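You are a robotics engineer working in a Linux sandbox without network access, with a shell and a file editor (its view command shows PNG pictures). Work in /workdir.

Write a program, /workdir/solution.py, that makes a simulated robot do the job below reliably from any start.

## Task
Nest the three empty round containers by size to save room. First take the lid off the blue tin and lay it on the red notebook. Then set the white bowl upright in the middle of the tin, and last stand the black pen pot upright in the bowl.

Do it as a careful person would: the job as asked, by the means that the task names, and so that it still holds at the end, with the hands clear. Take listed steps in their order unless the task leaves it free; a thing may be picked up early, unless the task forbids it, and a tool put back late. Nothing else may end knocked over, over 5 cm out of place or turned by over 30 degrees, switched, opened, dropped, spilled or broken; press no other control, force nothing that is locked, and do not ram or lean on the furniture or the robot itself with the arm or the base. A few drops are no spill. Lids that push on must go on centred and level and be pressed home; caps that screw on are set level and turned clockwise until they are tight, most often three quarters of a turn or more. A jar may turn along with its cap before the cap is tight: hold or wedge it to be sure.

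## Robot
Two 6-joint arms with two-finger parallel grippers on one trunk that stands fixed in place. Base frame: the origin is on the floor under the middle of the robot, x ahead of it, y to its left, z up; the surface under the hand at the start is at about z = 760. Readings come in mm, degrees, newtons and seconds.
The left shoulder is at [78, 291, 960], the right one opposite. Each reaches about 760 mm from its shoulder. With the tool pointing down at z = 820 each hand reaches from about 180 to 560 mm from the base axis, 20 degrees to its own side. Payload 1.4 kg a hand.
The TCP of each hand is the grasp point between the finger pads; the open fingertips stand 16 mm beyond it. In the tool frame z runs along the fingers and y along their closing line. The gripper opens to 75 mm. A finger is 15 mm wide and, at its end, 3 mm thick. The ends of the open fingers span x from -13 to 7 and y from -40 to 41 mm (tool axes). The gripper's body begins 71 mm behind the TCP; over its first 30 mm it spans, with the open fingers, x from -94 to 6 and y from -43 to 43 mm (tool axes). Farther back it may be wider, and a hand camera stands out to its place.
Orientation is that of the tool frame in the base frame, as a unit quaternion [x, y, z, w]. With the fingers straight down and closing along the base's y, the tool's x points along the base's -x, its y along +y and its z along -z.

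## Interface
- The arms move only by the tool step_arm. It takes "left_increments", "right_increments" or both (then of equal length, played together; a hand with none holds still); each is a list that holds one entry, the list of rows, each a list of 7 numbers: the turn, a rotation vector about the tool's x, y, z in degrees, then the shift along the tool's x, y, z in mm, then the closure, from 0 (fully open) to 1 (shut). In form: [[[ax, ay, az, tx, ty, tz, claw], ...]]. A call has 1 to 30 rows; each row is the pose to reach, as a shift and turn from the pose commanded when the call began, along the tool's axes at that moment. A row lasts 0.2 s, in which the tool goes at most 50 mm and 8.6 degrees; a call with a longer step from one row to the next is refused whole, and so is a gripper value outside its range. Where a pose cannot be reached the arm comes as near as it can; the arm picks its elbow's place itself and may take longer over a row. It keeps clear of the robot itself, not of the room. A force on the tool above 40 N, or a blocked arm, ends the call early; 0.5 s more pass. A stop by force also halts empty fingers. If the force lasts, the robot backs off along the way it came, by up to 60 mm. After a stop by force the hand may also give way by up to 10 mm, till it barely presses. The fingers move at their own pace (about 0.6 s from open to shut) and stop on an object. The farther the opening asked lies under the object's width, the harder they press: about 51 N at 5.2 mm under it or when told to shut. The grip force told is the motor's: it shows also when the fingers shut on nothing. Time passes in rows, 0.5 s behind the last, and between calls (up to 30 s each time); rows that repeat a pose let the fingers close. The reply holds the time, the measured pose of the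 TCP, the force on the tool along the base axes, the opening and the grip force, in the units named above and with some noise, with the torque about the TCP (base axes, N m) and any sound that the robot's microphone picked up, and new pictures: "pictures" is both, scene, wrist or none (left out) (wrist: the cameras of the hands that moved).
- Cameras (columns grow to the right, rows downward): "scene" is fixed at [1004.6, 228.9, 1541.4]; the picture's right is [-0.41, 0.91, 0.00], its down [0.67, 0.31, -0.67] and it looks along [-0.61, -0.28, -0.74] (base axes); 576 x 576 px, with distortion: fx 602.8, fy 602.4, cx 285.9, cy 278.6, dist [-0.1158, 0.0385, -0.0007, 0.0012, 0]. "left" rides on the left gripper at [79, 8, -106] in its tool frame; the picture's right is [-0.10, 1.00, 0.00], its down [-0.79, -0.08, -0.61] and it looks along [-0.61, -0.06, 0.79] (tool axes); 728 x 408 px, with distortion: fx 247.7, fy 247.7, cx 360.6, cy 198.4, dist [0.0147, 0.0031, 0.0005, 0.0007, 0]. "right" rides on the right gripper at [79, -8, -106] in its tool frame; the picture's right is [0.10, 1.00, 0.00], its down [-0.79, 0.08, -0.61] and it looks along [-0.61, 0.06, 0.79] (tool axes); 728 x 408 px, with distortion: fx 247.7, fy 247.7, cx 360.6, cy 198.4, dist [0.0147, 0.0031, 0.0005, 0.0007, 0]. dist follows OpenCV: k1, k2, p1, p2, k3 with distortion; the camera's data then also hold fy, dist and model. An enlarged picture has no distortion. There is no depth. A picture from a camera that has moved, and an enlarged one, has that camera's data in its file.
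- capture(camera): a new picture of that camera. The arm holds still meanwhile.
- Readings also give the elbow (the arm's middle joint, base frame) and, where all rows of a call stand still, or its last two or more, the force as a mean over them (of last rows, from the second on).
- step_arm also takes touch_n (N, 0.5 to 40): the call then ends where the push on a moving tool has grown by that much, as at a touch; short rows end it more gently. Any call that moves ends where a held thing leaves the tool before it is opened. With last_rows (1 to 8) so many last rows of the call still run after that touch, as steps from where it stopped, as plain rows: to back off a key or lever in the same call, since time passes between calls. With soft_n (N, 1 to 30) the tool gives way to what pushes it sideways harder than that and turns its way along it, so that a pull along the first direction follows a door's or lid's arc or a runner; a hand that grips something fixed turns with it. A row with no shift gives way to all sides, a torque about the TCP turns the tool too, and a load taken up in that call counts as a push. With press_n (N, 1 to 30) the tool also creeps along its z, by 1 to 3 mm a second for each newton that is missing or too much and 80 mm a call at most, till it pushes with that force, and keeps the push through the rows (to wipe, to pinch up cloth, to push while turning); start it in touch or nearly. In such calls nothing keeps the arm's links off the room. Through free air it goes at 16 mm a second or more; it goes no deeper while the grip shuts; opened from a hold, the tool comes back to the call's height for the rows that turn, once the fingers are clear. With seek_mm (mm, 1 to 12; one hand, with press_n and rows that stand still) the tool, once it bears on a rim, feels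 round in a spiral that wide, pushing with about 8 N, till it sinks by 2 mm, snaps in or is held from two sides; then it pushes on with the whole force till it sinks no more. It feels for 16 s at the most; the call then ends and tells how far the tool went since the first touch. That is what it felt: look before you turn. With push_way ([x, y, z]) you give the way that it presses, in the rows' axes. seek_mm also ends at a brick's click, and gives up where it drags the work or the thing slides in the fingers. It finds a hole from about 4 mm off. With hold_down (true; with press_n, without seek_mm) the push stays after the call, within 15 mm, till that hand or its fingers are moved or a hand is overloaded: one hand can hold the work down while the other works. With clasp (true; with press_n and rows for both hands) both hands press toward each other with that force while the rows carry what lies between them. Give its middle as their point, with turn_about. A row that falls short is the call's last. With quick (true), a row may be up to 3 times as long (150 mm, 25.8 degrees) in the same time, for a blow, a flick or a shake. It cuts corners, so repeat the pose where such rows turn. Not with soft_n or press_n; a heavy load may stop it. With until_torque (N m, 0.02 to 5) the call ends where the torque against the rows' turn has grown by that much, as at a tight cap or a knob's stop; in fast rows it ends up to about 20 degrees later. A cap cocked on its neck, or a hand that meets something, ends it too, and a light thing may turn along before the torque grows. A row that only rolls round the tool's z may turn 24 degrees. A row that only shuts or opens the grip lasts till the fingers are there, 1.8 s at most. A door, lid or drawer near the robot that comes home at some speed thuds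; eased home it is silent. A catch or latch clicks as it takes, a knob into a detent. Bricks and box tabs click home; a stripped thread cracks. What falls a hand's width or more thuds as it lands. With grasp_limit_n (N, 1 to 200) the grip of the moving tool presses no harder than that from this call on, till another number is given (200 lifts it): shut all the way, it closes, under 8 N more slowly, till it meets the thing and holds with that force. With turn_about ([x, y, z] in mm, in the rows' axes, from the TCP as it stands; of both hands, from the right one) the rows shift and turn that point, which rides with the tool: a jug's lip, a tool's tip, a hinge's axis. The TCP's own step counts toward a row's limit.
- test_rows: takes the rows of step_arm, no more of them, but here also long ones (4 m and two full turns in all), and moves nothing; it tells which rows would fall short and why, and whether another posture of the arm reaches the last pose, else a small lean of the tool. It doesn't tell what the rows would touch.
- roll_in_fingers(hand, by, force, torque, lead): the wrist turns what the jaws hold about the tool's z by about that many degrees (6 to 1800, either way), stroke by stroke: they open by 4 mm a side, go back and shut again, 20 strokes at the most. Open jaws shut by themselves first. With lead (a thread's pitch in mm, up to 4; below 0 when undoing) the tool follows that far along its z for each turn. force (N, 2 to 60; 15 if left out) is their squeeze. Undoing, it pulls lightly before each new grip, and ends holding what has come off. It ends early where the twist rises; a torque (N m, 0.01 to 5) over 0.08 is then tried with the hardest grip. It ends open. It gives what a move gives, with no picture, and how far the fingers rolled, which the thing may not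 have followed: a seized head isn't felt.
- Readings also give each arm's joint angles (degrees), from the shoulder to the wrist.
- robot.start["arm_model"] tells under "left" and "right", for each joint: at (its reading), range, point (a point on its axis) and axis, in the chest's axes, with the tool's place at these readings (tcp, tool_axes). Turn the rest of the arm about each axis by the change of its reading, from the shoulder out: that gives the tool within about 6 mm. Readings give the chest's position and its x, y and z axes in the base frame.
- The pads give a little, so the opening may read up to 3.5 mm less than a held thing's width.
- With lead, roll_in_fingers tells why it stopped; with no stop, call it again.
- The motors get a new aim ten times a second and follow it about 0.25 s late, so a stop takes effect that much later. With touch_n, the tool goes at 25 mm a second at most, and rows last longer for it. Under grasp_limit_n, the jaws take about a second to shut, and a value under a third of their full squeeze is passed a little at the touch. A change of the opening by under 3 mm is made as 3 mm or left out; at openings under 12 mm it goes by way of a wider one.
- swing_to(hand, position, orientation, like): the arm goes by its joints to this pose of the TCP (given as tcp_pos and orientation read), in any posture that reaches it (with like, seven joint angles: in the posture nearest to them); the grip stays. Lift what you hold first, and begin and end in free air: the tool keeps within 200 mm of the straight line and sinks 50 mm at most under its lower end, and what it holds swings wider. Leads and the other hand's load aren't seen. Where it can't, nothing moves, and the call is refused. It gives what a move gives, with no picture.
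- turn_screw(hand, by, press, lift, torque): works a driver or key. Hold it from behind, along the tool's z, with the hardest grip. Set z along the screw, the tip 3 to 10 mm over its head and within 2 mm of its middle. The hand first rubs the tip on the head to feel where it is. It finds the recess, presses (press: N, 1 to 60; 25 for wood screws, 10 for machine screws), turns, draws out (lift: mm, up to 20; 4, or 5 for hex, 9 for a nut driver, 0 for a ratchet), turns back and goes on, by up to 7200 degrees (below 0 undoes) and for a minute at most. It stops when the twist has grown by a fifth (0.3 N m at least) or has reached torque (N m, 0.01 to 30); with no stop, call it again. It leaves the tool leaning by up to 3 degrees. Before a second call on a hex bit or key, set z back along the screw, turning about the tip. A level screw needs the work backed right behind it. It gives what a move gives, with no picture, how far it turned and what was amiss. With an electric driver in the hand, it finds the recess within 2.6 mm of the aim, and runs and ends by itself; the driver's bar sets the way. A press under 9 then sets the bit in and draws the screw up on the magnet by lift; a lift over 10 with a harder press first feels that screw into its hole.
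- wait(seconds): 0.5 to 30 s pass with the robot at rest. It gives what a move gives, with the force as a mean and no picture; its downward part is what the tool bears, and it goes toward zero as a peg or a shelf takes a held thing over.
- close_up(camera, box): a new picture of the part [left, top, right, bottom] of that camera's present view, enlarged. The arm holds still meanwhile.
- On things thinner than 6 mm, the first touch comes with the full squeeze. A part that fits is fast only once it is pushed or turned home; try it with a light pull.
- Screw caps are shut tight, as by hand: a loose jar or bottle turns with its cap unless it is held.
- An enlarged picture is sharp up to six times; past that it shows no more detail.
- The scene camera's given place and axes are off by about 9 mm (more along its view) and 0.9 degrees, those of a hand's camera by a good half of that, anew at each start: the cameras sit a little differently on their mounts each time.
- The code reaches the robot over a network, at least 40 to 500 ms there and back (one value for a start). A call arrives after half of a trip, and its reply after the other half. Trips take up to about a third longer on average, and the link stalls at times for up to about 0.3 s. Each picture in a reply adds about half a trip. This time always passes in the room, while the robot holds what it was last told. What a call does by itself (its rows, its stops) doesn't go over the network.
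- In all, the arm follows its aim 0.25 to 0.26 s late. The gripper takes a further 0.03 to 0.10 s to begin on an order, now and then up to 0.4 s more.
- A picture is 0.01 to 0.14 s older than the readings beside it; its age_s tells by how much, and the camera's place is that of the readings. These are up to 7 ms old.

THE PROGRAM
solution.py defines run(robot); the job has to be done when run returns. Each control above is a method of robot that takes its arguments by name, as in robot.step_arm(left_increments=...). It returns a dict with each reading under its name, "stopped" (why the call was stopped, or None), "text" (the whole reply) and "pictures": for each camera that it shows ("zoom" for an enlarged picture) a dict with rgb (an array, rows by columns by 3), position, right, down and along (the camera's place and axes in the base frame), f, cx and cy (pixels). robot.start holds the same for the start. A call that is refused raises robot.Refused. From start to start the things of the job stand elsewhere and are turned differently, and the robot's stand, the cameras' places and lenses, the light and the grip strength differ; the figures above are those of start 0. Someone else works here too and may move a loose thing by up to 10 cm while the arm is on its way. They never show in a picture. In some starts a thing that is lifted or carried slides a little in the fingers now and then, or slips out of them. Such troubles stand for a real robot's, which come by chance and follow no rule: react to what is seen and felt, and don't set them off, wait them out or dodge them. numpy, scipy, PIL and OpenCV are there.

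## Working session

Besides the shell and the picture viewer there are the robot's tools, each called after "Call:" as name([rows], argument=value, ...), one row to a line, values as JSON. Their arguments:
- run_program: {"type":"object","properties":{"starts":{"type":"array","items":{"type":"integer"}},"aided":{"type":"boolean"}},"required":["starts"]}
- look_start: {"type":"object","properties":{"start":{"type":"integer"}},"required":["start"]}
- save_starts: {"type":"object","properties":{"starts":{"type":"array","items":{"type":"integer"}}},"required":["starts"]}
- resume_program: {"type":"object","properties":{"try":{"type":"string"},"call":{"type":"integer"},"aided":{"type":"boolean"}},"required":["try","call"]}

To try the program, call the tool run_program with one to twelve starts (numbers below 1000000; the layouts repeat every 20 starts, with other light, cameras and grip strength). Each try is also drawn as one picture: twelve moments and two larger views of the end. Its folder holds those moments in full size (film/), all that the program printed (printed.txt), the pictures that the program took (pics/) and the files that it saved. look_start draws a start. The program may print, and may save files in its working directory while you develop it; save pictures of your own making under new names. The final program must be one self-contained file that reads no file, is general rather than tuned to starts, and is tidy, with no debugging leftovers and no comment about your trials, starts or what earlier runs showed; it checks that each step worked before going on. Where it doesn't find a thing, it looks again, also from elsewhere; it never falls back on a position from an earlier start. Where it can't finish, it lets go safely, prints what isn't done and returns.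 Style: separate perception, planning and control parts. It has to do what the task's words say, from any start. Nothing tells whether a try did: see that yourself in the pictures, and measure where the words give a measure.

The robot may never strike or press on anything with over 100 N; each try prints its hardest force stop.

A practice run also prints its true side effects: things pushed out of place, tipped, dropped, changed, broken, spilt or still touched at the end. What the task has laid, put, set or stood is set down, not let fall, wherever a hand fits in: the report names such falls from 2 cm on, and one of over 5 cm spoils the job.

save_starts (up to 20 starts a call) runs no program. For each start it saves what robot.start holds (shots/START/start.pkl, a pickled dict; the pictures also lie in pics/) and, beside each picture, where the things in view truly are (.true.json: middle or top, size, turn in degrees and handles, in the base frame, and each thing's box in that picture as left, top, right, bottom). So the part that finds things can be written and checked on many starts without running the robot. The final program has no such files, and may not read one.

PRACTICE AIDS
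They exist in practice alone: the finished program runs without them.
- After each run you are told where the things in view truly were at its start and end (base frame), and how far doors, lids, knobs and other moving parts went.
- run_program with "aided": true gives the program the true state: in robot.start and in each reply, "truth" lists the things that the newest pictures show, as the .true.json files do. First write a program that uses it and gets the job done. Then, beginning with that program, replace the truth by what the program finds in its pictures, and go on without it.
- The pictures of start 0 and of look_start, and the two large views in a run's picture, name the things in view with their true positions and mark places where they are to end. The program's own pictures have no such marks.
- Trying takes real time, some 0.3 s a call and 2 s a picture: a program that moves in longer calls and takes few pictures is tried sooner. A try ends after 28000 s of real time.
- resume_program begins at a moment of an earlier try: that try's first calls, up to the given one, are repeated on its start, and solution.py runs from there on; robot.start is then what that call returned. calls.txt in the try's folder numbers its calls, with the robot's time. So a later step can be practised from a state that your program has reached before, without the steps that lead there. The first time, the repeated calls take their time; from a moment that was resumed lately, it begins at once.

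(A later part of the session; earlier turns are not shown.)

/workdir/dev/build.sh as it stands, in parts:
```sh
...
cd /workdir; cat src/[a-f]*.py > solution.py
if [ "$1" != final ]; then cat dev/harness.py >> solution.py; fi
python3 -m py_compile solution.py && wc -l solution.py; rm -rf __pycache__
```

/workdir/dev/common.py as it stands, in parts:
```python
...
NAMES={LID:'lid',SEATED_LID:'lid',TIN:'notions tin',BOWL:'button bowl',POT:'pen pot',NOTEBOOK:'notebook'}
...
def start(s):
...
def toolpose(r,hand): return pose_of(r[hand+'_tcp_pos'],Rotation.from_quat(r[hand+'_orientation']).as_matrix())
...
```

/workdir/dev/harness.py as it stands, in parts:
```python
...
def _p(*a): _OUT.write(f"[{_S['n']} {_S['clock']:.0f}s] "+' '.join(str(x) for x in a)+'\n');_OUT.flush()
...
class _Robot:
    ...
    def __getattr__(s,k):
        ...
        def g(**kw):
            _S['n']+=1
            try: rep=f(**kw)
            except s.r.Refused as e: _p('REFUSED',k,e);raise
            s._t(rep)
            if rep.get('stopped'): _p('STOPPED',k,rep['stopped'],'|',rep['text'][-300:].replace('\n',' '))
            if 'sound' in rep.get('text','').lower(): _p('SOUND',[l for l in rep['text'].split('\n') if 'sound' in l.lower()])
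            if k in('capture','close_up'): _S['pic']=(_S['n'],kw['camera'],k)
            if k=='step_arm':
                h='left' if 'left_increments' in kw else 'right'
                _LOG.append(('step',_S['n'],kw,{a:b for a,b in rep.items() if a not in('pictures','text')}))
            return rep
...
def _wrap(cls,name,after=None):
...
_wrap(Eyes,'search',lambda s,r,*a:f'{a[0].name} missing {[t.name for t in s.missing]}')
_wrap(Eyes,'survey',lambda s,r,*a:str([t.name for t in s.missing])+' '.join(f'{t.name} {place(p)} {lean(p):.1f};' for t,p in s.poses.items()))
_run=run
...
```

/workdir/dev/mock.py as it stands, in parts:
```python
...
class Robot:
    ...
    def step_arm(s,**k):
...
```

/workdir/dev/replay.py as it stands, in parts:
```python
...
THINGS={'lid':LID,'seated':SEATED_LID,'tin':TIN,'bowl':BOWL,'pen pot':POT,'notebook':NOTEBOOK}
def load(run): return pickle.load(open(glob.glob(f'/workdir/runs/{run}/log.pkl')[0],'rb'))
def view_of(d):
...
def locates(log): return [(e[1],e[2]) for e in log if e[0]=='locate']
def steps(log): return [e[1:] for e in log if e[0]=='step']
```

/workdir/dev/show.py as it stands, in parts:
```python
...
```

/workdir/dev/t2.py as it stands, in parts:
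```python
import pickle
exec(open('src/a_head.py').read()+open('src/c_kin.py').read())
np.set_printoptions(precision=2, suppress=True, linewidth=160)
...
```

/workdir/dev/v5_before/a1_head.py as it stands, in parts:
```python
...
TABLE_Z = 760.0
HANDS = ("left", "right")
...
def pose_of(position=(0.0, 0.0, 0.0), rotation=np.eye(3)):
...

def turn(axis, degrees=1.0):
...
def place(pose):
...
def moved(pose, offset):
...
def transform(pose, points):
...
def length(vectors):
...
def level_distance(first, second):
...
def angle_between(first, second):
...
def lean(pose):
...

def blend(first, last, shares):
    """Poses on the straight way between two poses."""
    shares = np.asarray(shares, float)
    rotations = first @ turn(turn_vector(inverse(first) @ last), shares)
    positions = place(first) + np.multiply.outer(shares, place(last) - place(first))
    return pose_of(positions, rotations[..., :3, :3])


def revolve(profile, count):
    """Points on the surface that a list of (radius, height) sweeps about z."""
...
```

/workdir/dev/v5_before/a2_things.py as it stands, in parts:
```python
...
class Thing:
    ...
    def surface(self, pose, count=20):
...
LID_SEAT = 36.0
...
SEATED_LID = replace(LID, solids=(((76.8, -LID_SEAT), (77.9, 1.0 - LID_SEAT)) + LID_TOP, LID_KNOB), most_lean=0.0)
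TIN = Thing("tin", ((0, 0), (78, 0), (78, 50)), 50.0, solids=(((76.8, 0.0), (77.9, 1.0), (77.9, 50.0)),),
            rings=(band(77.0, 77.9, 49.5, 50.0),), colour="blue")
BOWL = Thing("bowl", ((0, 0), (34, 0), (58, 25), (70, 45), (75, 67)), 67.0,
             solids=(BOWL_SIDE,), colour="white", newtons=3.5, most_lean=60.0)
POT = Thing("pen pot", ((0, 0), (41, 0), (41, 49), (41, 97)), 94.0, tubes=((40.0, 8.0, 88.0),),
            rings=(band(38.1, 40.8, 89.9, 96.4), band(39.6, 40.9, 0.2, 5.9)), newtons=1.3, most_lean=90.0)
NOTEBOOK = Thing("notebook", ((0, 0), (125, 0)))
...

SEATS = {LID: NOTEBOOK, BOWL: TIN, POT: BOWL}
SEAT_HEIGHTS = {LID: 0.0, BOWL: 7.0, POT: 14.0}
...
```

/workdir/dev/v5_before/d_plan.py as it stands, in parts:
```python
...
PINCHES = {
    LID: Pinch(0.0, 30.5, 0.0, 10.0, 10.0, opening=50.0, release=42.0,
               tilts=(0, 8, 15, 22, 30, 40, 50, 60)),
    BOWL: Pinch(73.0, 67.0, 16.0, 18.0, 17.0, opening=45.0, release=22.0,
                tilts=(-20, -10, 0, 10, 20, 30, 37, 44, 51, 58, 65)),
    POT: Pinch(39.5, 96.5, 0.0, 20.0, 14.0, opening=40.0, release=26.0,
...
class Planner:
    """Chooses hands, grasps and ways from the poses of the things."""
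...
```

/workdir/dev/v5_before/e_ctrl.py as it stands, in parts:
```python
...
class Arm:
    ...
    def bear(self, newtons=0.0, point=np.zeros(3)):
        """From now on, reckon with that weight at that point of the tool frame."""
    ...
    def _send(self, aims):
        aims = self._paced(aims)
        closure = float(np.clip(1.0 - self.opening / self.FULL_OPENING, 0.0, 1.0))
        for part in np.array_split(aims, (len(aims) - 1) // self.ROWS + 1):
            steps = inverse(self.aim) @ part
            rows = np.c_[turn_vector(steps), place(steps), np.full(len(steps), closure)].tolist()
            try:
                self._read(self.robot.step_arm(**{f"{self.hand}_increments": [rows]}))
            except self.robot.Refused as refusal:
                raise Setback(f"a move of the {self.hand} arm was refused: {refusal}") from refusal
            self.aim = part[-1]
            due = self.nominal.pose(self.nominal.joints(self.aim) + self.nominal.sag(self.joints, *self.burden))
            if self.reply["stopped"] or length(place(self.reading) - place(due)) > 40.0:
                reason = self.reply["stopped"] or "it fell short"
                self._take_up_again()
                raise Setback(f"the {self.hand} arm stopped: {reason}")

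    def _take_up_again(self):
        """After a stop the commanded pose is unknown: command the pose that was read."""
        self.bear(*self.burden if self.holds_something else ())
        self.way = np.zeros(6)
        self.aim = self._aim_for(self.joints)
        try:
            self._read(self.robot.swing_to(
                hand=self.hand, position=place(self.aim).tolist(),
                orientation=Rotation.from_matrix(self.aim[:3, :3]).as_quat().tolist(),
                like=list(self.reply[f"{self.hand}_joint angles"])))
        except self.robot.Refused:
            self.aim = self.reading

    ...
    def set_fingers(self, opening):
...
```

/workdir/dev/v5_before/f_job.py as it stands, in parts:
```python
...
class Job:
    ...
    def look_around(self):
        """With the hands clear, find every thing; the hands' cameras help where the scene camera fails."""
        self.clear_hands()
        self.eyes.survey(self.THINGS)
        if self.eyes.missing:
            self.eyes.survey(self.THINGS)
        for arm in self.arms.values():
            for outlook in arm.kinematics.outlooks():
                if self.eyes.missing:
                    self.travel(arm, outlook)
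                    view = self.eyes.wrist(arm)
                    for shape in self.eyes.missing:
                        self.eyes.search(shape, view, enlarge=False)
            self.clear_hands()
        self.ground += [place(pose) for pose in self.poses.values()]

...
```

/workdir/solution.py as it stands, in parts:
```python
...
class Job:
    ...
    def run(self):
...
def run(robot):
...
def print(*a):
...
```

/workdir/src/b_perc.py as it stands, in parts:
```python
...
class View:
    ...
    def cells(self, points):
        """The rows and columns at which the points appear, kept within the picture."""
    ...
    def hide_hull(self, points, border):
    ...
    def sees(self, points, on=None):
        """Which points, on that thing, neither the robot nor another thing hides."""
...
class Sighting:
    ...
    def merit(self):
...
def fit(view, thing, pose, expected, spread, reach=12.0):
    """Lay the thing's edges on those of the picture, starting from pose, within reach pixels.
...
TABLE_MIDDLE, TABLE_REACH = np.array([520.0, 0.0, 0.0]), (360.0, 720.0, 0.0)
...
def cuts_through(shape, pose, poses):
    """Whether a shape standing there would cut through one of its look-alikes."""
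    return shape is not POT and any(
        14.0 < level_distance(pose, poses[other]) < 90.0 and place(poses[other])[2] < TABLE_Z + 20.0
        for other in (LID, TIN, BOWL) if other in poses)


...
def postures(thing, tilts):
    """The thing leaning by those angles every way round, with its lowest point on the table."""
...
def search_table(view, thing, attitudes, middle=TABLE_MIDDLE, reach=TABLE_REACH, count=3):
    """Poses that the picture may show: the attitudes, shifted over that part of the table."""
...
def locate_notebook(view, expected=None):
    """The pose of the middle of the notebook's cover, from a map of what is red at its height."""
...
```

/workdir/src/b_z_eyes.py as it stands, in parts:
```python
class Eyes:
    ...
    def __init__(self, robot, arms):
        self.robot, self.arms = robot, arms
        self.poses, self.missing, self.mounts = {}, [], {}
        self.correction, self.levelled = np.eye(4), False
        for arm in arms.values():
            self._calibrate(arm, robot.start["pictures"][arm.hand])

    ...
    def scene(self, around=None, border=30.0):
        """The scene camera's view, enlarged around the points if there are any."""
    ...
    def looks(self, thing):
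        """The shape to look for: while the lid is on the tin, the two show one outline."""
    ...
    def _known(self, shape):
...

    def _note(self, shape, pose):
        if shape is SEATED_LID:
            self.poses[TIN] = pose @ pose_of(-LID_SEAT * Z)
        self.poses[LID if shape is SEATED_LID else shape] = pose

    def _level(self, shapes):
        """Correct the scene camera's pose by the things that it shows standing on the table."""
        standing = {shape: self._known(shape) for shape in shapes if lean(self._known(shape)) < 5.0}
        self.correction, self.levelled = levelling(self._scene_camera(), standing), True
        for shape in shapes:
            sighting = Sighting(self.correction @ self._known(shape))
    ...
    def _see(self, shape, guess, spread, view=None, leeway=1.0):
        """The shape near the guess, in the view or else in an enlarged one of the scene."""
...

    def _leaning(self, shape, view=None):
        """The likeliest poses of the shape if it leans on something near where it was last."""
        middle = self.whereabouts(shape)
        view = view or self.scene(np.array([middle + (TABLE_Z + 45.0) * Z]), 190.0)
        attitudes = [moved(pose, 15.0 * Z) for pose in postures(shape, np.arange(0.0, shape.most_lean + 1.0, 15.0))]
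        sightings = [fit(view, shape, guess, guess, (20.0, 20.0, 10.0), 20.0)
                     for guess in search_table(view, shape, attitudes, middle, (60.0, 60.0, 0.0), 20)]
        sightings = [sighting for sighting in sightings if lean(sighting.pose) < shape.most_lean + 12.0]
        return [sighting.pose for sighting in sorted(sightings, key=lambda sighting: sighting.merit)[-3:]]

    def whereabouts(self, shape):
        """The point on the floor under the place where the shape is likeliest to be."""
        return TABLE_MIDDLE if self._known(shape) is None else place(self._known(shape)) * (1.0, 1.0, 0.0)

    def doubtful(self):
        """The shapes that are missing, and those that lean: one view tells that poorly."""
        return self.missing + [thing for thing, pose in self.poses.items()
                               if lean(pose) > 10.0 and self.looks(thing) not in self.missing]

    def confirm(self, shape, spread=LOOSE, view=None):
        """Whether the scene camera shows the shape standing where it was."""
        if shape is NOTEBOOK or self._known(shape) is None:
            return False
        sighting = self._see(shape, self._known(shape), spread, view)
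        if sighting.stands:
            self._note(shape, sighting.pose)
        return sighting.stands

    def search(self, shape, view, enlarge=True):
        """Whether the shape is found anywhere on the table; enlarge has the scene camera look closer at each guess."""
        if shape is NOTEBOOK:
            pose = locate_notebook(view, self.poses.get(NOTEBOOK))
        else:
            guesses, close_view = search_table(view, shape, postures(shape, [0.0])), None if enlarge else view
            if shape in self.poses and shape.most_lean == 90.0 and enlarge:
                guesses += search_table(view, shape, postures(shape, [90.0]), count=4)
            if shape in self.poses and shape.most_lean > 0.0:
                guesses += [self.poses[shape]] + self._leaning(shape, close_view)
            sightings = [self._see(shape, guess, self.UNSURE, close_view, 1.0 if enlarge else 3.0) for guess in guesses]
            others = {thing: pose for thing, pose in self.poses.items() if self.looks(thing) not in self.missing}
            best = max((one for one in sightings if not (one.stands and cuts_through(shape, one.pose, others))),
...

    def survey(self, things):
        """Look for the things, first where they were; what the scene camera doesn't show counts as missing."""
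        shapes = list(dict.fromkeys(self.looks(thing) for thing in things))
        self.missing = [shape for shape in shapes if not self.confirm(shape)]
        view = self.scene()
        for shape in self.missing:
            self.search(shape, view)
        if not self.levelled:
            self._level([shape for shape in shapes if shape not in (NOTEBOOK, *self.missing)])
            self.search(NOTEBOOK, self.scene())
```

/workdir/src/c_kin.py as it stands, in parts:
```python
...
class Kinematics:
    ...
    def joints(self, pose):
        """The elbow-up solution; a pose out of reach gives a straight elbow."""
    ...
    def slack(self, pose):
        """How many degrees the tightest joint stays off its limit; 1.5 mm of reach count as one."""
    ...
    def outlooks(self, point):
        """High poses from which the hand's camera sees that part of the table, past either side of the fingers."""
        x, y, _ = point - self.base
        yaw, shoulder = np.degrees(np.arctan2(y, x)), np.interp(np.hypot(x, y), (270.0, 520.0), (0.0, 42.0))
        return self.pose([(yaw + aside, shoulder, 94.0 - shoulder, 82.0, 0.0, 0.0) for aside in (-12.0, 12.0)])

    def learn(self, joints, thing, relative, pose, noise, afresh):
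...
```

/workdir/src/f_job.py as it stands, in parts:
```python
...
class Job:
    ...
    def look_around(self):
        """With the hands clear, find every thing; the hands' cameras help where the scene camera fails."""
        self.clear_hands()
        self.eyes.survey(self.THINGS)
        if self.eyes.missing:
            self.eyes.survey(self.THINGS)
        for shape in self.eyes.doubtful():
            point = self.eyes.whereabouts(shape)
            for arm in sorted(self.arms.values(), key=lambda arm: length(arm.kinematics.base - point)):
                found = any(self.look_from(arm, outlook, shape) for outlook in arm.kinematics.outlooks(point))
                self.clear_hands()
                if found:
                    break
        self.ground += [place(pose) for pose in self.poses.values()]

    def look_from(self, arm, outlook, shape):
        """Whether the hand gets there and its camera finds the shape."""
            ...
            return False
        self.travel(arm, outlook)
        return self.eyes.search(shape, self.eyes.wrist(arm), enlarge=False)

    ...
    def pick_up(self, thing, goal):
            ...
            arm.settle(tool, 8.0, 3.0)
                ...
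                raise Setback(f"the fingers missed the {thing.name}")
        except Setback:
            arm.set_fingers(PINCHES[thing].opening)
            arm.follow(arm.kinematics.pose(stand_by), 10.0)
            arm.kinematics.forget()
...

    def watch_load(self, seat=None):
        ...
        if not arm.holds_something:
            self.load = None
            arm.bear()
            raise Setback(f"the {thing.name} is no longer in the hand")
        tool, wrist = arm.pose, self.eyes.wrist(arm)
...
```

```bash
cd /workdir/dev && python3 show.py /tmp/a.png 2 015_start8:148 015_start8:121 015_start13:112 015_start4:$(grep "locate \(left\|right\) pen pot" ../runs/015_start4/trace.txt | awk -F'[][ ]' '$2>101{print $2;exit}'); grep -n "DROP pen" -A 60 ../runs/015_start4/trace.txt | grep "pen pot OK\|survey\|pick_up\|PRINT" | cut -c1-190 | head -24
python3 - <<'E'
from replay import *
for n,kw,rep in steps(load('015_start1')):
    if n==117:
        open('/workdir/solution.py','w').write(f"def run(robot):\n    import time;time.sleep(0.3)\n    r=robot.step_arm(**{kw!r})\n    print(r['text'],r['stopped'])\n")
        print(np.array(kw['left_increments'][0]))
    if 'left_increments' in kw and 55<n<117: print(n,np.array(kw['left_increments'][0])[-1],rep['left_tcp_pos'],rep['left_gripper_width'],rep['left_finger_force'])
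E
```

```text
139-[100 221s] PRINT Setback: test drop.
140-[100 221s] PRINT Setback: the pen pot is no longer in the hand.
154-[117 230s]   locate scene pen pot OK [478.  -10.  767.1] lean 19.9 d [-6.3  9.8 -9.6] dt 0.6 seen 0.62 sup 0.55 sc 0.66 0.4s T [472. -33. 828.] foot 769.0 tilt 69
156-[119 230s]   locate scene pen pot OK [503.8 -45.8 803.6] lean 69.8 d [-0.2  0.2 -0.4] dt 0.2 seen 0.67 sup 0.65 sc 0.80 0.8s T [472. -33. 828.] foot 769.0 tilt 69
159-[119 230s]   survey []tin [476.6 -29.8 760. ] 0.0; lid [ 401.2 -272.4  773. ] 0.0; bowl [475.5 -28.6 767. ] 0.0; pen pot [503.8 -45.8 803.6] 69.8; notebook [ 400. -272.  773.] 0.0;
163-[121 282s]   locate right pen pot OK [501.4 -50.1 807.4] lean 67.7 d [-3.  -7.1  7. ] dt 2.6 seen 0.95 sup 0.83 sc 0.91 0.2s T [472. -33. 828.] foot 769.0 tilt 69
166-[121 282s]   locate right pen pot OK [490.1 -47.5 818.8] lean 83.3 d [ 0.1 -0.4 -0.3] dt 0.5 seen 0.75 sup 0.60 sc 0.68 0.2s T [472. -33. 828.] foot 769.0 tilt 69
168-[122 302s] pick_up pen pot
170-[125 314s]   locate left pen pot OK [510.3 -55.9 805. ] lean 68.6 d [10.3 -3.  -3.8] dt 2.1 seen 0.55 sup 0.91 sc 1.17 0.2s T [472. -33. 828.] foot 769.0 tilt 69
173-[127 318s]   locate left pen pot OK [500.7 -52.9 811.4] lean 68.5 d [-0.6 -1.8  2.8] dt 0.9 seen 0.52 sup 0.85 sc 1.10 0.3s T [472. -33. 828.] foot 769.0 tilt 69
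176-[129 322s]   locate left pen pot OK [500.6 -50.7 809.1] lean 67.8 d [-1.1 -1.   1.5] dt 0.3 seen 0.49 sup 0.78 sc 0.92 0.6s T [472. -33. 828.] foot 769.0 tilt 69
181-[135 339s]   locate left pen pot OK [501.5 -45.7 830. ] lean 65.9 d [0.7 1.9 2.1] dt 1.8 seen 0.85 sup 0.75 sc 0.98 0.5s T [470. -34. 851.] foot 788.0 tilt 67
182-[136 339s]   locate scene pen pot OK [506.5 -52.3 830.8] lean 66.8 d [ 6.2 -3.8 -0.6] dt 2.0 seen 0.93 sup 0.56 sc 0.74 0.9s T [470. -34. 851.] foot 789.0 tilt 67
185-[140 360s]   locate left pen pot OK [478.  -28.5 880.6] lean 0.7 d [ 1.  -0.1 -0.4] dt 0.2 seen 0.85 sup 0.78 sc 0.86 0.3s T [477. -42. 932.] foot 881.0 tilt 2
186-[141 360s]   locate scene pen pot OK [476.5 -31.8 879.5] lean 1.6 d [-2.9 -2.5 -1.1] dt 1.0 seen 0.93 sup 0.77 sc 0.94 0.5s T [477. -42. 932.] foot 881.0 tilt 2
192-[143 367s]   locate left pen pot OK [474.1 -28.1 807.7] lean 0.2 d [0.1 0.1 0.2] dt 0.1 seen 0.84 sup 0.74 sc 0.79 0.3s T [477. -39. 859.] foot 809.0 tilt 1
193-[144 367s]   locate scene pen pot OK [476.5 -28.7 807.3] lean 0.8 d [ 1.2 -0.3 -0.4] dt 0.7 seen 0.92 sup 0.70 sc 0.78 0.7s T [477. -38. 859.] foot 809.0 tilt 1
56 [ 0.1  0.   0.1 -0.   2.3 40.3  0.4] [350.6, 239.8, 821.2] 45.0 0.1
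58 [-0.  0.  0.  0. -0.  0.  1.] [352.8, 239.3, 821.9] 3.2 58.4
59 [ -5.2  -0.2  -0.1  -3.4  29.8 -36.1   1. ] [350.5, 240.2, 844.2] 3.2 58.8
62 [  1.   -4.2  14.2 -89.4  36.5  -2.9   1. ] [387.6, 154.1, 863.2] 2.9 58.8
63 [ -0.5  -3.6  10.9 -60.4  58.6 -28.9   1. ] [418.1, 86.6, 905.5] 2.9 59.1
64 [0.  0.  0.  0.  0.  0.  0.4] [413.0, 89.3, 899.2] 44.6 0.1
65 [  5.5  -0.5  -0.1   0.6 -16.2 -21.5   0.4] [413.1, 87.4, 935.6] 44.6 0.0
66 [0. 0. 0. 0. 0. 0. 1.] [413.4, 87.3, 936.2] 0.0 39.9
67 [  3.2   6.6 -69.  189.6 -96.6 -66.3   0.5] [403.9, 301.3, 984.2] 35.0 0.0
68 [ -3.7   2.3 -82.  186.3  16.2 -56.2   0.5] [284.1, 447.9, 1038.2] 35.0 0.0
[[  -3.4    2.6    0.7   -8.7  -10.3  -15.     0.5]
 [  -3.8    1.3    1.5  -17.1  -13.9  -13.2    0.5]
 [  -3.9   -0.1    2.8  -27.2  -22.    -7.9    0.5]
 [  -3.8   -1.9    4.5  -40.2  -33.7   -0.8    0.5]
 [  -3.7   -4.1    6.5  -55.1  -49.     7.5    0.5]
 [  -3.4   -6.6    8.7  -70.7  -67.9   16.6    0.5]
 [  -3.    -9.3   11.   -85.9  -90.    26.1    0.5]
 [  -2.4  -12.    13.3  -99.8 -114.3   35.5    0.5]
 [  -1.6  -14.7   15.5 -111.5 -139.9   44.4    0.5]
 [  -0.7  -17.2   17.6 -120.8 -165.5   52.5    0.5]
 [   0.2  -19.4   19.4 -127.5 -189.8   59.6    0.5]
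 [   1.1  -21.4   20.9 -132.  -211.6   65.5    0.5]
 [   1.8  -23.    22.1 -134.7 -229.6   70.1    0.5]
 [   2.4  -24.1   23.  -136.1 -243.1   73.4    0.5]
 [   2.8  -24.8   23.5 -136.8 -251.5   75.4    0.5]
 [   3.   -25.    23.7 -137.  -254.3   76.1    0.5]
 [   3.   -25.    23.7 -137.  -254.3   76.1    0.5]]
```

View /tmp/a.png

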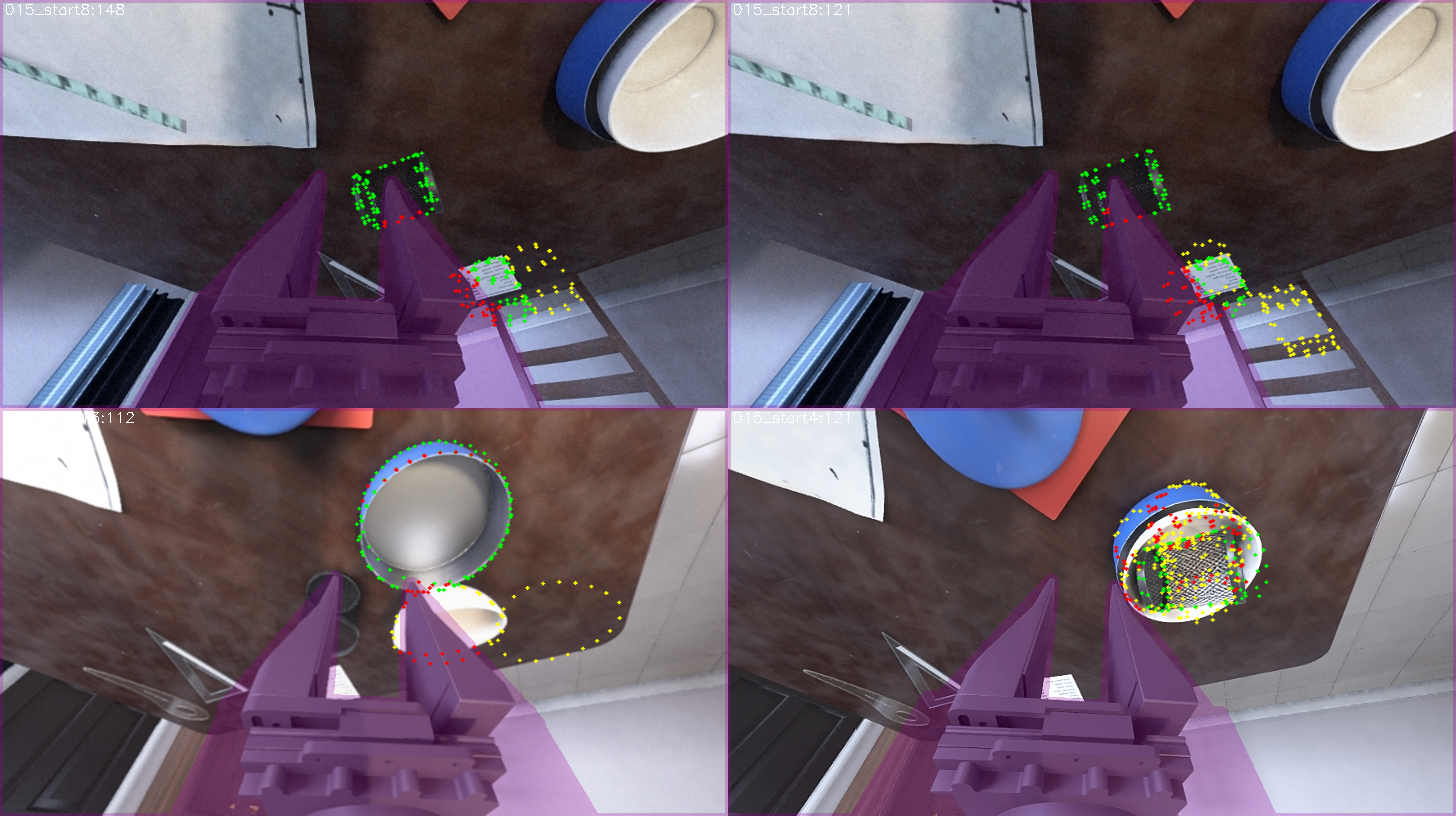

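Call:
resume_program(try="015_start1", call=116, aided=true)

```text
start 1: the program ran to its end; ended at 203 s after 1 calls; force stops 0; side effects: none; picture: runs/016_start1/film.png
truly, at the start (base frame, mm): notions tin middle [513.0, -90.0, 785.0], turned -90.0 degrees; notebook middle [364.0, -330.0, 766.0], turned -32.0 degrees; button bowl middle [423.0, 229.0, 794.0], turned 8.0 degrees; pen pot middle [700.0, 4.0, 809.0], turned -5.0 degrees; button bowl top [423.0, 229.0, 768.0], turned 8.0 degrees; lid middle [513.0, -90.0, 813.0], turned -90.0 degrees
truly, at the end (base frame, mm): notions tin middle [512.0, -90.0, 785.0], turned -90.0 degrees; notebook middle [364.0, -330.0, 766.0], turned -32.0 degrees; button bowl middle [513.0, -91.0, 801.0], turned -36.0 degrees; pen pot middle [700.0, 4.0, 809.0], turned -5.0 degrees; button bowl top [513.0, -91.0, 775.0], turned -36.0 degrees; lid middle [369.0, -331.0, 790.0], turned -120.0 degrees
clock: 203.2
left_tcp_pos: [284.3, 446.1, 1044.6]
left_orientation: [-0.305, 0.951, 0.045, 0.022]
left_force: [-3.8, -1.1, -3.4]
left_moment: [0.0, -0.04, -0.05]
left_gripper_width: 40.0
left_finger_force: 0.0
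left_joint angles: [-31.0, 7.1, 0.0, 81.8, 87.5, 94.4, 4.4]
left_elbow: [105.1, 327.0, 1222.0]
left hand out of reach, approached as far as the arm can: row 1 (row 1: joint 4 at its end (1 is at the shoulder); short by 14.0 mm and 3.0 degrees)
right_tcp_pos: [280.3, -453.5, 1018.4]
right_orientation: [0.301, 0.952, -0.018, 0.06]
right_force: [-0.6, -0.2, -1.7]
right_moment: [-0.03, -0.06, 0.08]
right_gripper_width: 22.3
right_finger_force: 0.1
right_joint angles: [-35.0, 2.7, 0.0, 92.2, 77.8, 89.9, 0.2]
right_elbow: [87.2, -319.0, 1224.0]
left joints allow a turn about the tool's z of: [130.0, -120.0]
chest position: [-0.2, -0.1, 959.9]
chest axes: [[1.0, 0.0, 0.0], [0.0, 1.0, 0.0], [0.0, 0.0, 1.0]] None
```

```bash
cd /workdir/dev && cat > t23.py <<'E'
from replay import *
import os
print(start(1)['arm_model']['left']['range'])
for run in sorted(os.listdir('../runs')):
    if not os.path.exists(f'../runs/{run}/log.pkl') or run<'012': continue
    s=int(run.split('start')[1]);st=start(s%20);pl=Planner(st)
    tr=open(f'../runs/{run}/trace.txt').read()
    aim={h:toolpose(st,h) for h in HANDS};out=[]
    for n,kw,rep in steps(load(run)):
        h=list(kw)[0].split('_')[0];r=np.array(kw[h+'_increments'][0]);k=pl.arms[h]
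        aims=aim[h]@(pose_of(r[:,3:6])@turn(r[:,:3]) if 0 else pose_of(r[:,3:6],Rotation.from_rotvec(r[:,:3],degrees=True).as_matrix()))
        aim[h]=aims[-1];j=k.joints(aims);sl=k.slack(aims)
        miss=length(place(aim[h])-np.array(rep[h+'_tcp_pos']))
        if sl.min()<-1.5 and not rep['stopped']: out.append(f'{n}{h[0]} slack {sl.min():.1f} row {sl.argmin()+1}/{len(sl)} j {j[sl.argmin()].round()} miss {miss:.0f}')
        if rep['stopped'] or f'[{n+1} ' in ''.join(l for l in tr.split('\n') if 'arm stopped' in l): aim[h]=toolpose(rep,h)
    print(run,out[:4],len(out))
E
python3 t23.py
```

```text
[[-148.0, 173.0], [-88.0, 118.0], [0.0, 0.0], [2.0, 175.0], [-88.0, 88.0], [2.0, 178.0], [-118.0, 118.0]]
012_start10 [] 0
012_start13 [] 0
012_start14 [] 0
012_start15 [] 0
012_start16 [] 0
012_start17 [] 0
012_start18 [] 0
012_start19 [] 0
012_start2 [] 0
012_start5 [] 0
013_start0 [] 0
013_start16 [] 0
013_start17 [] 0
013_start18 [] 0
013_start3 [] 0
014_start1 [] 0
014_start4 [] 0
014_start6 [] 0
014_start8 [] 0
015_start1 [] 0
015_start13 [] 0
015_start4 [] 0
015_start6 [] 0
015_start8 [] 0
```

```bash
cd /workdir/dev && cat > t24.py <<'E'
from replay import *
import os
for run in sorted(os.listdir('../runs')):
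    if not os.path.exists(f'../runs/{run}/log.pkl') or run<'012': continue
    s=int(run.split('start')[1]);st=start(s%20);pl=Planner(st)
    tr=open(f'../runs/{run}/trace.txt').read()
    aim={h:toolpose(st,h) for h in HANDS};out=[];lo=99
    for n,kw,rep in steps(load(run)):
        h=list(kw)[0].split('_')[0];r=np.array(kw[h+'_increments'][0]);k=pl.arms[h]
        aims=aim[h]@pose_of(r[:,3:6],Rotation.from_rotvec(r[:,:3],degrees=True).as_matrix())
        aim[h]=aims[-1];j=k.joints(aims);sl=k.slack(aims);jr=k.joints(toolpose(rep,h))
        if run=='015_start1' and h=='left' and n>60 and n<127: print(n,len(r),f'{rep["clock"]:.1f}',j[-1],jr,f'{sl.min():.1f}',j[sl.argmin()])
        if sl.min()<1.0 and not rep['stopped']: out.append(f'{n}{h[0]} {sl.min():.1f} r{sl.argmin()+1}/{len(sl)} j{j[sl.argmin()].round()}')
        if rep['stopped'] or f'[{n+1} ' in ''.join(l for l in tr.split('\n') if 'arm stopped' in l): aim[h]=toolpose(rep,h)
    if out: print(run,out[:3],len(out))
E
python3 t24.py
```

```text
012_start13 ['2r 0.8 r1/16 j[28. 12. 81. 86.  0. 28.]'] 1
012_start16 ['64l 0.4 r6/17 j[-22.  61.  26.  52. -17.  43.]'] 1
012_start18 ['1l -0.2 r1/18 j[-41.  12.  81.  87.   0. -40.]', '146l 0.5 r2/19 j[-27.  74.  26.  30. -19.  37.]'] 2
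013_start18 ['1l -0.3 r1/25 j[-41.  12.  81.  87.   0. -41.]'] 1
014_start6 ['168r 0.1 r9/19 j[ 29.  64.  25.  48. -48.  23.]', '169r 0.1 r1/4 j[ 30.  64.  25.  59. -59.  32.]', '170r 0.1 r2/7 j[ 31.  63.  25.  60. -58.  32.]'] 5
62 15 105.6 [-33.   15.2 114.9  33.2   6.   72.7] [-32.9  15.6 116.   35.3   4.7  72. ] 41.3 [-22.8   4.9 131.7  26.6   7.2  68.4]
63 15 109.3 [-38.2  22.5  94.2  45.5   4.2  78.8] [-38.   22.9  95.6  47.9   3.2  78.3] 38.2 [-38.2  22.5  94.2  45.5   4.2  78.8]
64 4 110.9 [-38.2  22.5  94.2  45.5   4.2  78.8] [-38.   23.5  95.9  48.8   2.9  78.2] 38.2 [-38.2  22.5  94.2  45.5   4.2  78.8]
65 5 112.6 [-38.1  21.6  90.5  55.5   2.6  78.4] [-37.7  25.4  84.1  62.3   1.7  78.2] 31.5 [-38.1  21.6  90.5  55.5   2.6  78.4]
66 4 114.7 [-38.1  21.6  90.5  55.5   2.6  78.4] [-37.8  25.4  83.9  62.4   1.8  78.3] 31.5 [-38.1  21.6  90.5  55.5   2.6  78.4]
67 25 120.4 [-4.5 14.7 88.  69.8  0.7 42.4] [-5.6 19.9 80.  76.8  2.  41.4] 11.7 [-34.2  24.1  72.5  75.3   1.5  74.4]
68 25 126.1 [35.2  2.5 92.4 78.3 -0.3 -0.3] [31.8  6.6 83.7 85.7  3.5 -3.2] 8.7 [35.2  2.5 92.4 78.3 -0.3 -0.3]
117 17 203.3 [ 0.7 29.2 74.8 45.8  9.9 -7.5] [31.1  7.2 81.7 87.5  4.3 -4.4] 2.0 [31.3  7.3 83.7 85.   3.4 -3.5]
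124 18 211.3 [ 1.9 29.  74.4 46.5 -4.3  2.2] [ 2.1 28.9 74.  47.6 -4.2  2. ] 0.2 [30.6  7.8 81.5 86.8  4.2 -4.2]
125 18 215.6 [-24.2  48.2  68.1  10.  -11.9   7.8] [-24.   47.3  68.5  10.3 -11.4   7.6] 36.5 [-24.2  48.2  68.1  10.  -11.9   7.8]
015_start1 ['124l 0.2 r1/18 j[31.  8. 81. 87.  4. -4.]'] 1
015_start13 ['2r 0.6 r1/21 j[28. 12. 81. 86.  0. 28.]'] 1
```

```bash
cd /workdir/dev && cat > t25.py <<'E'
from replay import *
import os
from multiprocessing import Pool
def stats(view,thing,pose):
    if thing is BOWL:
        pts=transform(pose,revolve([(r,67.) for r in (15,30,40,48,55,61,66,70)],24).reshape(-1,3))
    else:
        pts=transform(pose,revolve([(40.,93.),(40.,3.),(40,25),(40,48),(40,70)],24).reshape(-1,3))
    pts=pts[view.sees(pts,thing)]
    if len(pts)<10: return None
    lab=view.lab[view.cells(pts)];L=lab[:,0]
    return np.r_[np.percentile(L,[10,25,50,90]),np.percentile(-lab[:,2],[90])]
def one(run):
    out=[];done=set()
    for n,d in locates(load(run)):
        if d['name'] not in('bowl','pen pot','tin') or not d['res'][4]: continue
        th=THINGS[d['name']];o=d['truth'].get(NAMES[th]);p=d['res'][0]
        if o is None or (n,d['name'],tuple(place(p)//20)) in done: continue
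        done.add((n,d['name'],tuple(place(p)//20)))
        cam='scene' if d['tag'][1]=='scene' else 'wrist'
        c=place(p)+p[:3,2]*th.rim/2;good=length(c-o['centre'])<38
        if th is TIN:
            b=d['truth']['button bowl']['centre']
            if length(np.array(b[:2])-o['centre'][:2])<130 or not good or 'lid' not in d['things'] or level_distance(d['things']['lid'],p)<150: continue
            v=view_of(d);v.things={k:q for k,q in v.things.items() if k is not BOWL};s=stats(v,BOWL,moved(p,-5*Z));key=('bowl',cam,'ontin')
        else:
            s=stats(view_of(d),th,p);key=(d['name'],cam,'true' if good else 'false')
        if s is not None: out.append((key,run,n,s))
    return out
runs=[r for r in sorted(os.listdir('../runs')) if os.path.exists(f'../runs/{r}/log.pkl') and r>='012' and r<'016']
res=sum(Pool(8).map(one,runs),[]);pickle.dump(res,open('/tmp/col.pkl','wb'))
for key in sorted({r[0] for r in res}):
    S=np.array([r[3] for r in res if r[0]==key]);S=np.c_[S,100*S[:,0]/S[:,3],100*S[:,1]/S[:,3]]
    print(key,len(S));print(np.percentile(S,[0,2,50,98,100],axis=0).round())
E
nproc; time python3 t25.py
```

```text
2
('bowl', 'scene', 'false') 23
[[ 11.  16.  36.  72.   6.  12.  17.]
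 [ 12.  16.  37.  72.   6.  12.  17.]
 [ 21.  26.  49.  92.   9.  25.  28.]
 [ 40.  49.  88. 100.  49.  48.  59.]
 [ 47.  51.  89. 100.  50.  56.  60.]]
('bowl', 'scene', 'ontin') 42
[[ 11.  14.  23.  61.   5.  11.  16.]
 [ 11.  14.  23.  63.   6.  11.  16.]
 [ 20.  23.  36.  88.   9.  26.  29.]
 [ 47.  55.  99. 100.  21.  56.  65.]
 [ 58.  65. 100. 100.  25.  58.  66.]]
('bowl', 'scene', 'true') 389
[[  4.  13.  32.  47.  -8.   7.  16.]
 [ 12.  22.  38.  56.  -5.  15.  27.]
 [ 48.  52.  63.  87.   4.  57.  62.]
 [100. 100. 100. 100.  19. 100. 100.]
 [100. 100. 100. 100.  24. 100. 100.]]
('bowl', 'wrist', 'false') 26
[[32. 39. 49. 60.  3. 46. 55.]
 [32. 40. 50. 60.  4. 47. 56.]
 [34. 43. 55. 65. 22. 53. 67.]
 [71. 78. 82. 92. 23. 77. 85.]
 [84. 92. 92. 93. 24. 90. 98.]]
('bowl', 'wrist', 'true') 234
[[ 15.  28.  34.  45.  -9.  17.  31.]
 [ 27.  34.  46.  71.  -5.  28.  43.]
 [ 56.  63.  75.  94.   6.  60.  68.]
 [ 82.  93.  99. 100.  18.  90.  94.]
 [ 95.  99. 100. 100.  20.  95.  99.]]
('pen pot', 'scene', 'false') 2
[[ 3.  9. 28. 59.  7.  5. 15.]
 [ 3.  9. 28. 59.  8.  5. 15.]
 [ 8. 14. 33. 63. 10. 13. 22.]
 [13. 19. 39. 66. 12. 20. 28.]
 [14. 19. 39. 66. 12. 21. 28.]]
('pen pot', 'scene', 'true') 312
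[[  1.   4.   9.  27.  -1.   3.  12.]
 [  2.   5.  10.  32.  -0.   5.  14.]
 [  8.  15.  25.  53.   6.  15.  27.]
 [ 27.  38.  50.  89.  15.  46.  57.]
 [ 47.  55.  72. 100.  44.  53.  63.]]
('pen pot', 'wrist', 'false') 60
[[ 2.  5. 12. 66. 11.  3.  7.]
 [ 3.  7. 13. 67. 13.  4. 10.]
 [15. 20. 36. 76. 18. 20. 27.]
 [23. 50. 73. 81. 30. 29. 65.]
 [27. 52. 74. 81. 31. 34. 65.]]
('pen pot', 'wrist', 'true') 260
[[ 2.  5.  8. 16. -1.  7. 16.]
 [ 5.  7. 10. 18.  0. 12. 21.]
 [14. 18. 23. 45.  7. 29. 38.]
 [22. 30. 42. 86. 17. 49. 57.]
 [24. 34. 49. 99. 27. 53. 62.]]
real	0m14.949s
user	0m23.240s
sys	0m4.087s
```

```bash
cd /workdir && python3 - <<'E'
def sub(f,a,b):
    s=open(f).read();assert s.count(a)==1,(f,a,s.count(a));open(f,'w').write(s.replace(a,b))
s=open('src/b_z_eyes.py').read()
i=s.index('    def _leaning(');j=s.index('    def survey(')
s=s[:i]+'''    def _leaning(self, shape, view=None):
        """The likeliest poses of the shape if it leans on something near where it was last."""
        middle = self.whereabouts(shape)
        view = view or self.scene(np.array([middle + (TABLE_Z + 45.0) * Z]), 190.0)
        attitudes = [moved(pose, 15.0 * Z) for pose in postures(shape, np.arange(0.0, shape.most_lean + 1.0, 15.0))]
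        sightings = [fit(view, shape, guess, guess, (20.0, 20.0, 10.0), 20.0)
                     for guess in search_table(view, shape, attitudes, middle, (60.0, 60.0, 0.0), 20)]
        sightings = [sighting for sighting in sightings if lean(sighting.pose) < shape.most_lean + 12.0]
        return [sighting.pose for sighting in sorted(sightings, key=lambda sighting: sighting.merit)[-3:]]

    def _found(self):
        return {thing: pose for thing, pose in self.poses.items() if self.looks(thing) not in self.missing}

    def _likeliest(self, shape, sightings):
        """The best sighting's pose, if there is a sound one; where a hand failed to take the shape counts less."""
        def credit(sighting):
            return sighting.merit[1] * 0.6 ** sum(are_alike(sighting.pose, pose, 20.0, 15.0) for pose in self.failures)

        sound = [one for one in sightings if one and not (one.stands and cuts_through(shape, one.pose, self._found()))]
        return max(sound, key=credit).pose if sound else None

    def whereabouts(self, shape):
        """The point on the floor under the place where the shape is likeliest to be."""
        return TABLE_MIDDLE if self._known(shape) is None else place(self._known(shape)) * (1.0, 1.0, 0.0)

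    def confirm(self, shape, spread=LOOSE, view=None):
        """Whether the scene camera shows the shape standing where it was."""
        if shape is NOTEBOOK or self._known(shape) is None:
            return False
        sighting = self._see(shape, self._known(shape), spread, view)
        if sighting.stands:
            self._note(shape, sighting.pose)
        return sighting.stands

    def search(self, shape, view):
        """Look for the shape all over the scene camera's view, and more closely at each guess."""
        if shape is NOTEBOOK:
            return self._note(shape, locate_notebook(view, self.poses.get(NOTEBOOK)))
        guesses = search_table(view, shape, postures(shape, [0.0]))
        if shape in self.poses and shape.most_lean == 90.0:
            guesses += search_table(view, shape, postures(shape, [90.0]), count=4)
        if shape in self.poses and shape.most_lean > 0.0:
            guesses += [self.poses[shape]] + self._leaning(shape)
        return self._note(shape, self._likeliest(shape, [self._see(shape, guess, self.UNSURE) for guess in guesses]))

    def search_by_hand(self, shape, arm):
        """Look for the shape within reach of a hand's camera, leaving out the look-alikes that are accounted for."""
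        view = self.wrist(arm)
        if shape is NOTEBOOK:
            return self._note(shape, locate_notebook(view, self.poses.get(NOTEBOOK)))
        for other, pose in self._found().items():
            if shape in LOOK_ALIKES and other in LOOK_ALIKES:
                view.hide_hull(other.surface(pose), 25)
        guesses = search_table(view, shape, postures(shape, [0.0]))
        if shape in self.poses and shape.most_lean > 0.0:
            guesses += self._leaning(shape, view)
        return self._note(shape, self._likeliest(shape, [self._see(shape, guess, self.UNSURE, view, 3.0) for guess in guesses
                                                         if length(place(guess) - view.origin) < 480.0]))

'''+s[j:]
open('src/b_z_eyes.py','w').write(s)
sub('src/b_z_eyes.py','''    def _note(self, shape, pose):
        if shape is SEATED_LID:
            self.poses[TIN] = pose @ pose_of(-LID_SEAT * Z)
        self.poses[LID if shape is SEATED_LID else shape] = pose
''','''    def _note(self, shape, pose):
        """Keep the pose, if there is one; tells whether there is."""
        if pose is None:
            return False
        if shape is SEATED_LID:
            self.poses[TIN] = pose @ pose_of(-LID_SEAT * Z)
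        self.poses[LID if shape is SEATED_LID else shape] = pose
        self.missing = [other for other in self.missing if other is not shape]
        return True
''')
sub('src/b_z_eyes.py','self.poses, self.missing, self.mounts = {}, [], {}','self.poses, self.missing, self.failures, self.mounts = {}, [], [], {}')
sub('src/b_z_eyes.py','''        if sighting.stands:
            self._note(shape, sighting.pose)
        return sighting.stands
''','''        return sighting.stands and self._note(shape, sighting.pose)
''')
sub('src/a1_head.py','''def blend(first''','''def are_alike(first, second, distance, degrees):
    """Whether two poses have their origins and their z axes that close together."""
    return length(place(first) - place(second)) < distance and angle_between(first[:3, 2], second[:3, 2]) < degrees


def blend(first''')
sub('src/a2_things.py','''SEATS = {''','''LOOK_ALIKES = (LID, SEATED_LID, TIN, BOWL)
SEATS = {''')
sub('src/b_perc.py','''    return shape is not POT and any(
        14.0 < level_distance(pose, poses[other]) < 90.0 and place(poses[other])[2] < TABLE_Z + 20.0
        for other in (LID, TIN, BOWL) if other in poses)''','''    return shape in LOOK_ALIKES and any(
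        14.0 < level_distance(pose, poses[other]) < 90.0 and place(poses[other])[2] < TABLE_Z + 20.0
        for other in LOOK_ALIKES if other in poses)''')
sub('src/c_kin.py','''        yaw, shoulder = np.degrees(np.arctan2(y, x)), np.interp(np.hypot(x, y), (270.0, 520.0), (0.0, 42.0))
        return self.pose([(yaw + aside, shoulder, 94.0 - shoulder, 82.0, 0.0, 0.0) for aside in (-12.0, 12.0)])
''','''        yaw = np.degrees(np.arctan2(y, x))
        shoulder, wrist = (np.interp(np.hypot(x, y), (270.0, 500.0, 750.0), angles)
                           for angles in ((0.0, 42.0, 42.0), (80.0, 66.0, 48.0)))
        return self.pose([(yaw + aside, shoulder, 94.0 - shoulder, wrist, 0.0, 0.0) for aside in (-15.0, 15.0)])
''')
sub('src/c_kin.py','sees that part of the table, past either side of the fingers."""','sees that part of the table, from either side."""')
sub('src/f_job.py','for shape in self.eyes.doubtful():','for shape in self.eyes.missing:')
sub('src/f_job.py','return self.eyes.search(shape, self.eyes.wrist(arm), enlarge=False)','return self.eyes.search_by_hand(shape, arm)')
sub('src/f_job.py','''        except Setback:
            arm.set_fingers(PINCHES[thing].opening)''','''        except Setback:
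            self.eyes.failures.append(pose)
            arm.set_fingers(PINCHES[thing].opening)''')
sub('src/f_job.py','''            self.load = None
            arm.bear()
''','''            self.load = None
            arm.take_up_again()
''')
sub('src/e_ctrl.py','''            if self.reply["stopped"] or length(place(self.reading) - place(due)) > 40.0:
                reason = self.reply["stopped"] or "it fell short"
                self._take_up_again()
''','''            fell_short = "out of reach" in self.reply["text"] or length(place(self.reading) - place(due)) > 40.0
            if self.reply["stopped"] or fell_short:
                reason = self.reply["stopped"] or "it fell short"
                self.take_up_again()
''')
sub('src/e_ctrl.py','''    def _take_up_again(self):
        """After a stop the commanded pose is unknown: command the pose that was read."""''','''    def take_up_again(self):
        """After a stop or a slip the commanded pose is unknown: command the pose that was read."""''')
sub('dev/harness.py',"""            if 'sound' in""","""            if 'out of reach' in rep.get('text',''): _p('REACH',[l for l in rep['text'].split('\\n') if 'out of reach' in l])
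            if 'sound' in""")
sub('dev/harness.py',"_wrap(Eyes,'survey'","_wrap(Eyes,'search_by_hand',lambda s,r,*a:f'{a[0].name} {r}')\n_wrap(Eyes,'survey'")
E
cd dev; python3 t22.py; sed -n '/def survey/,/^# ===/p' ../src/b_z_eyes.py
```

```text
left [250, -100, 0] [[138.0, -126.0, 985.0], [341.0, -30.0, 985.0]] [17.5 17.5] [False, True]
left [300, -340, 0] [[112.0, -238.0, 974.0], [374.0, -139.0, 974.0]] [17.5 17.5] [False, True]
left [470, -34, 0] [[350.0, -101.0, 960.0], [511.0, 97.0, 960.0]] [17.5 17.5] [True, True]
left [670, -180, 0] [[395.0, -147.0, 982.0], [573.0, 80.0, 982.0]] [17.5 17.5] [True, True]
left [520, 0, 0] [[394.0, -73.0, 961.0], [536.0, 144.0, 961.0]] [17.5 17.5] [True, True]
left [300, 300, 0] [[301.0, 235.0, 1023.0], [301.0, 365.0, 1023.0]] [7. 7.] [True, True]
left [750, 100, 0] [[531.0, 15.0, 978.0], [610.0, 289.0, 978.0]] [17.5 17.5] [True, True]
right [250, -100, 0] [[279.0, -166.0, 1023.0], [182.0, -75.0, 1023.0]] [7.4 7.4] [True, True]
right [300, -340, 0] [[288.0, -404.0, 1023.0], [309.0, -276.0, 1023.0]] [7. 7.] [True, True]
right [470, -34, 0] [[513.0, -153.0, 964.0], [379.0, 54.0, 964.0]] [19.5 19.5] [True, True]
right [670, -180, 0] [[581.0, -335.0, 967.0], [529.0, -70.0, 967.0]] [17.5 17.5] [True, True]
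right [520, 0, 0] [[536.0, -144.0, 961.0], [394.0, 73.0, 961.0]] [17.5 17.5] [True, True]
right [300, 300, 0] [[377.0, 124.0, 970.0], [123.0, 226.0, 970.0]] [17.5 17.5] [True, False]
right [750, 100, 0] [[599.0, -155.0, 982.0], [454.0, 96.0, 982.0]] [17.5 17.5] [True, True]
    def survey(self, things):
        """Look for the things, first where they were; what the scene camera doesn't show counts as missing."""
        shapes = list(dict.fromkeys(self.looks(thing) for thing in things))
        self.missing = [shape for shape in shapes if not self.confirm(shape)]
        view = self.scene()
        for shape in self.missing:
            self.search(shape, view)
        if not self.levelled:
            self._level([shape for shape in shapes if shape not in (NOTEBOOK, *self.missing)])
            self.search(NOTEBOOK, self.scene())
```

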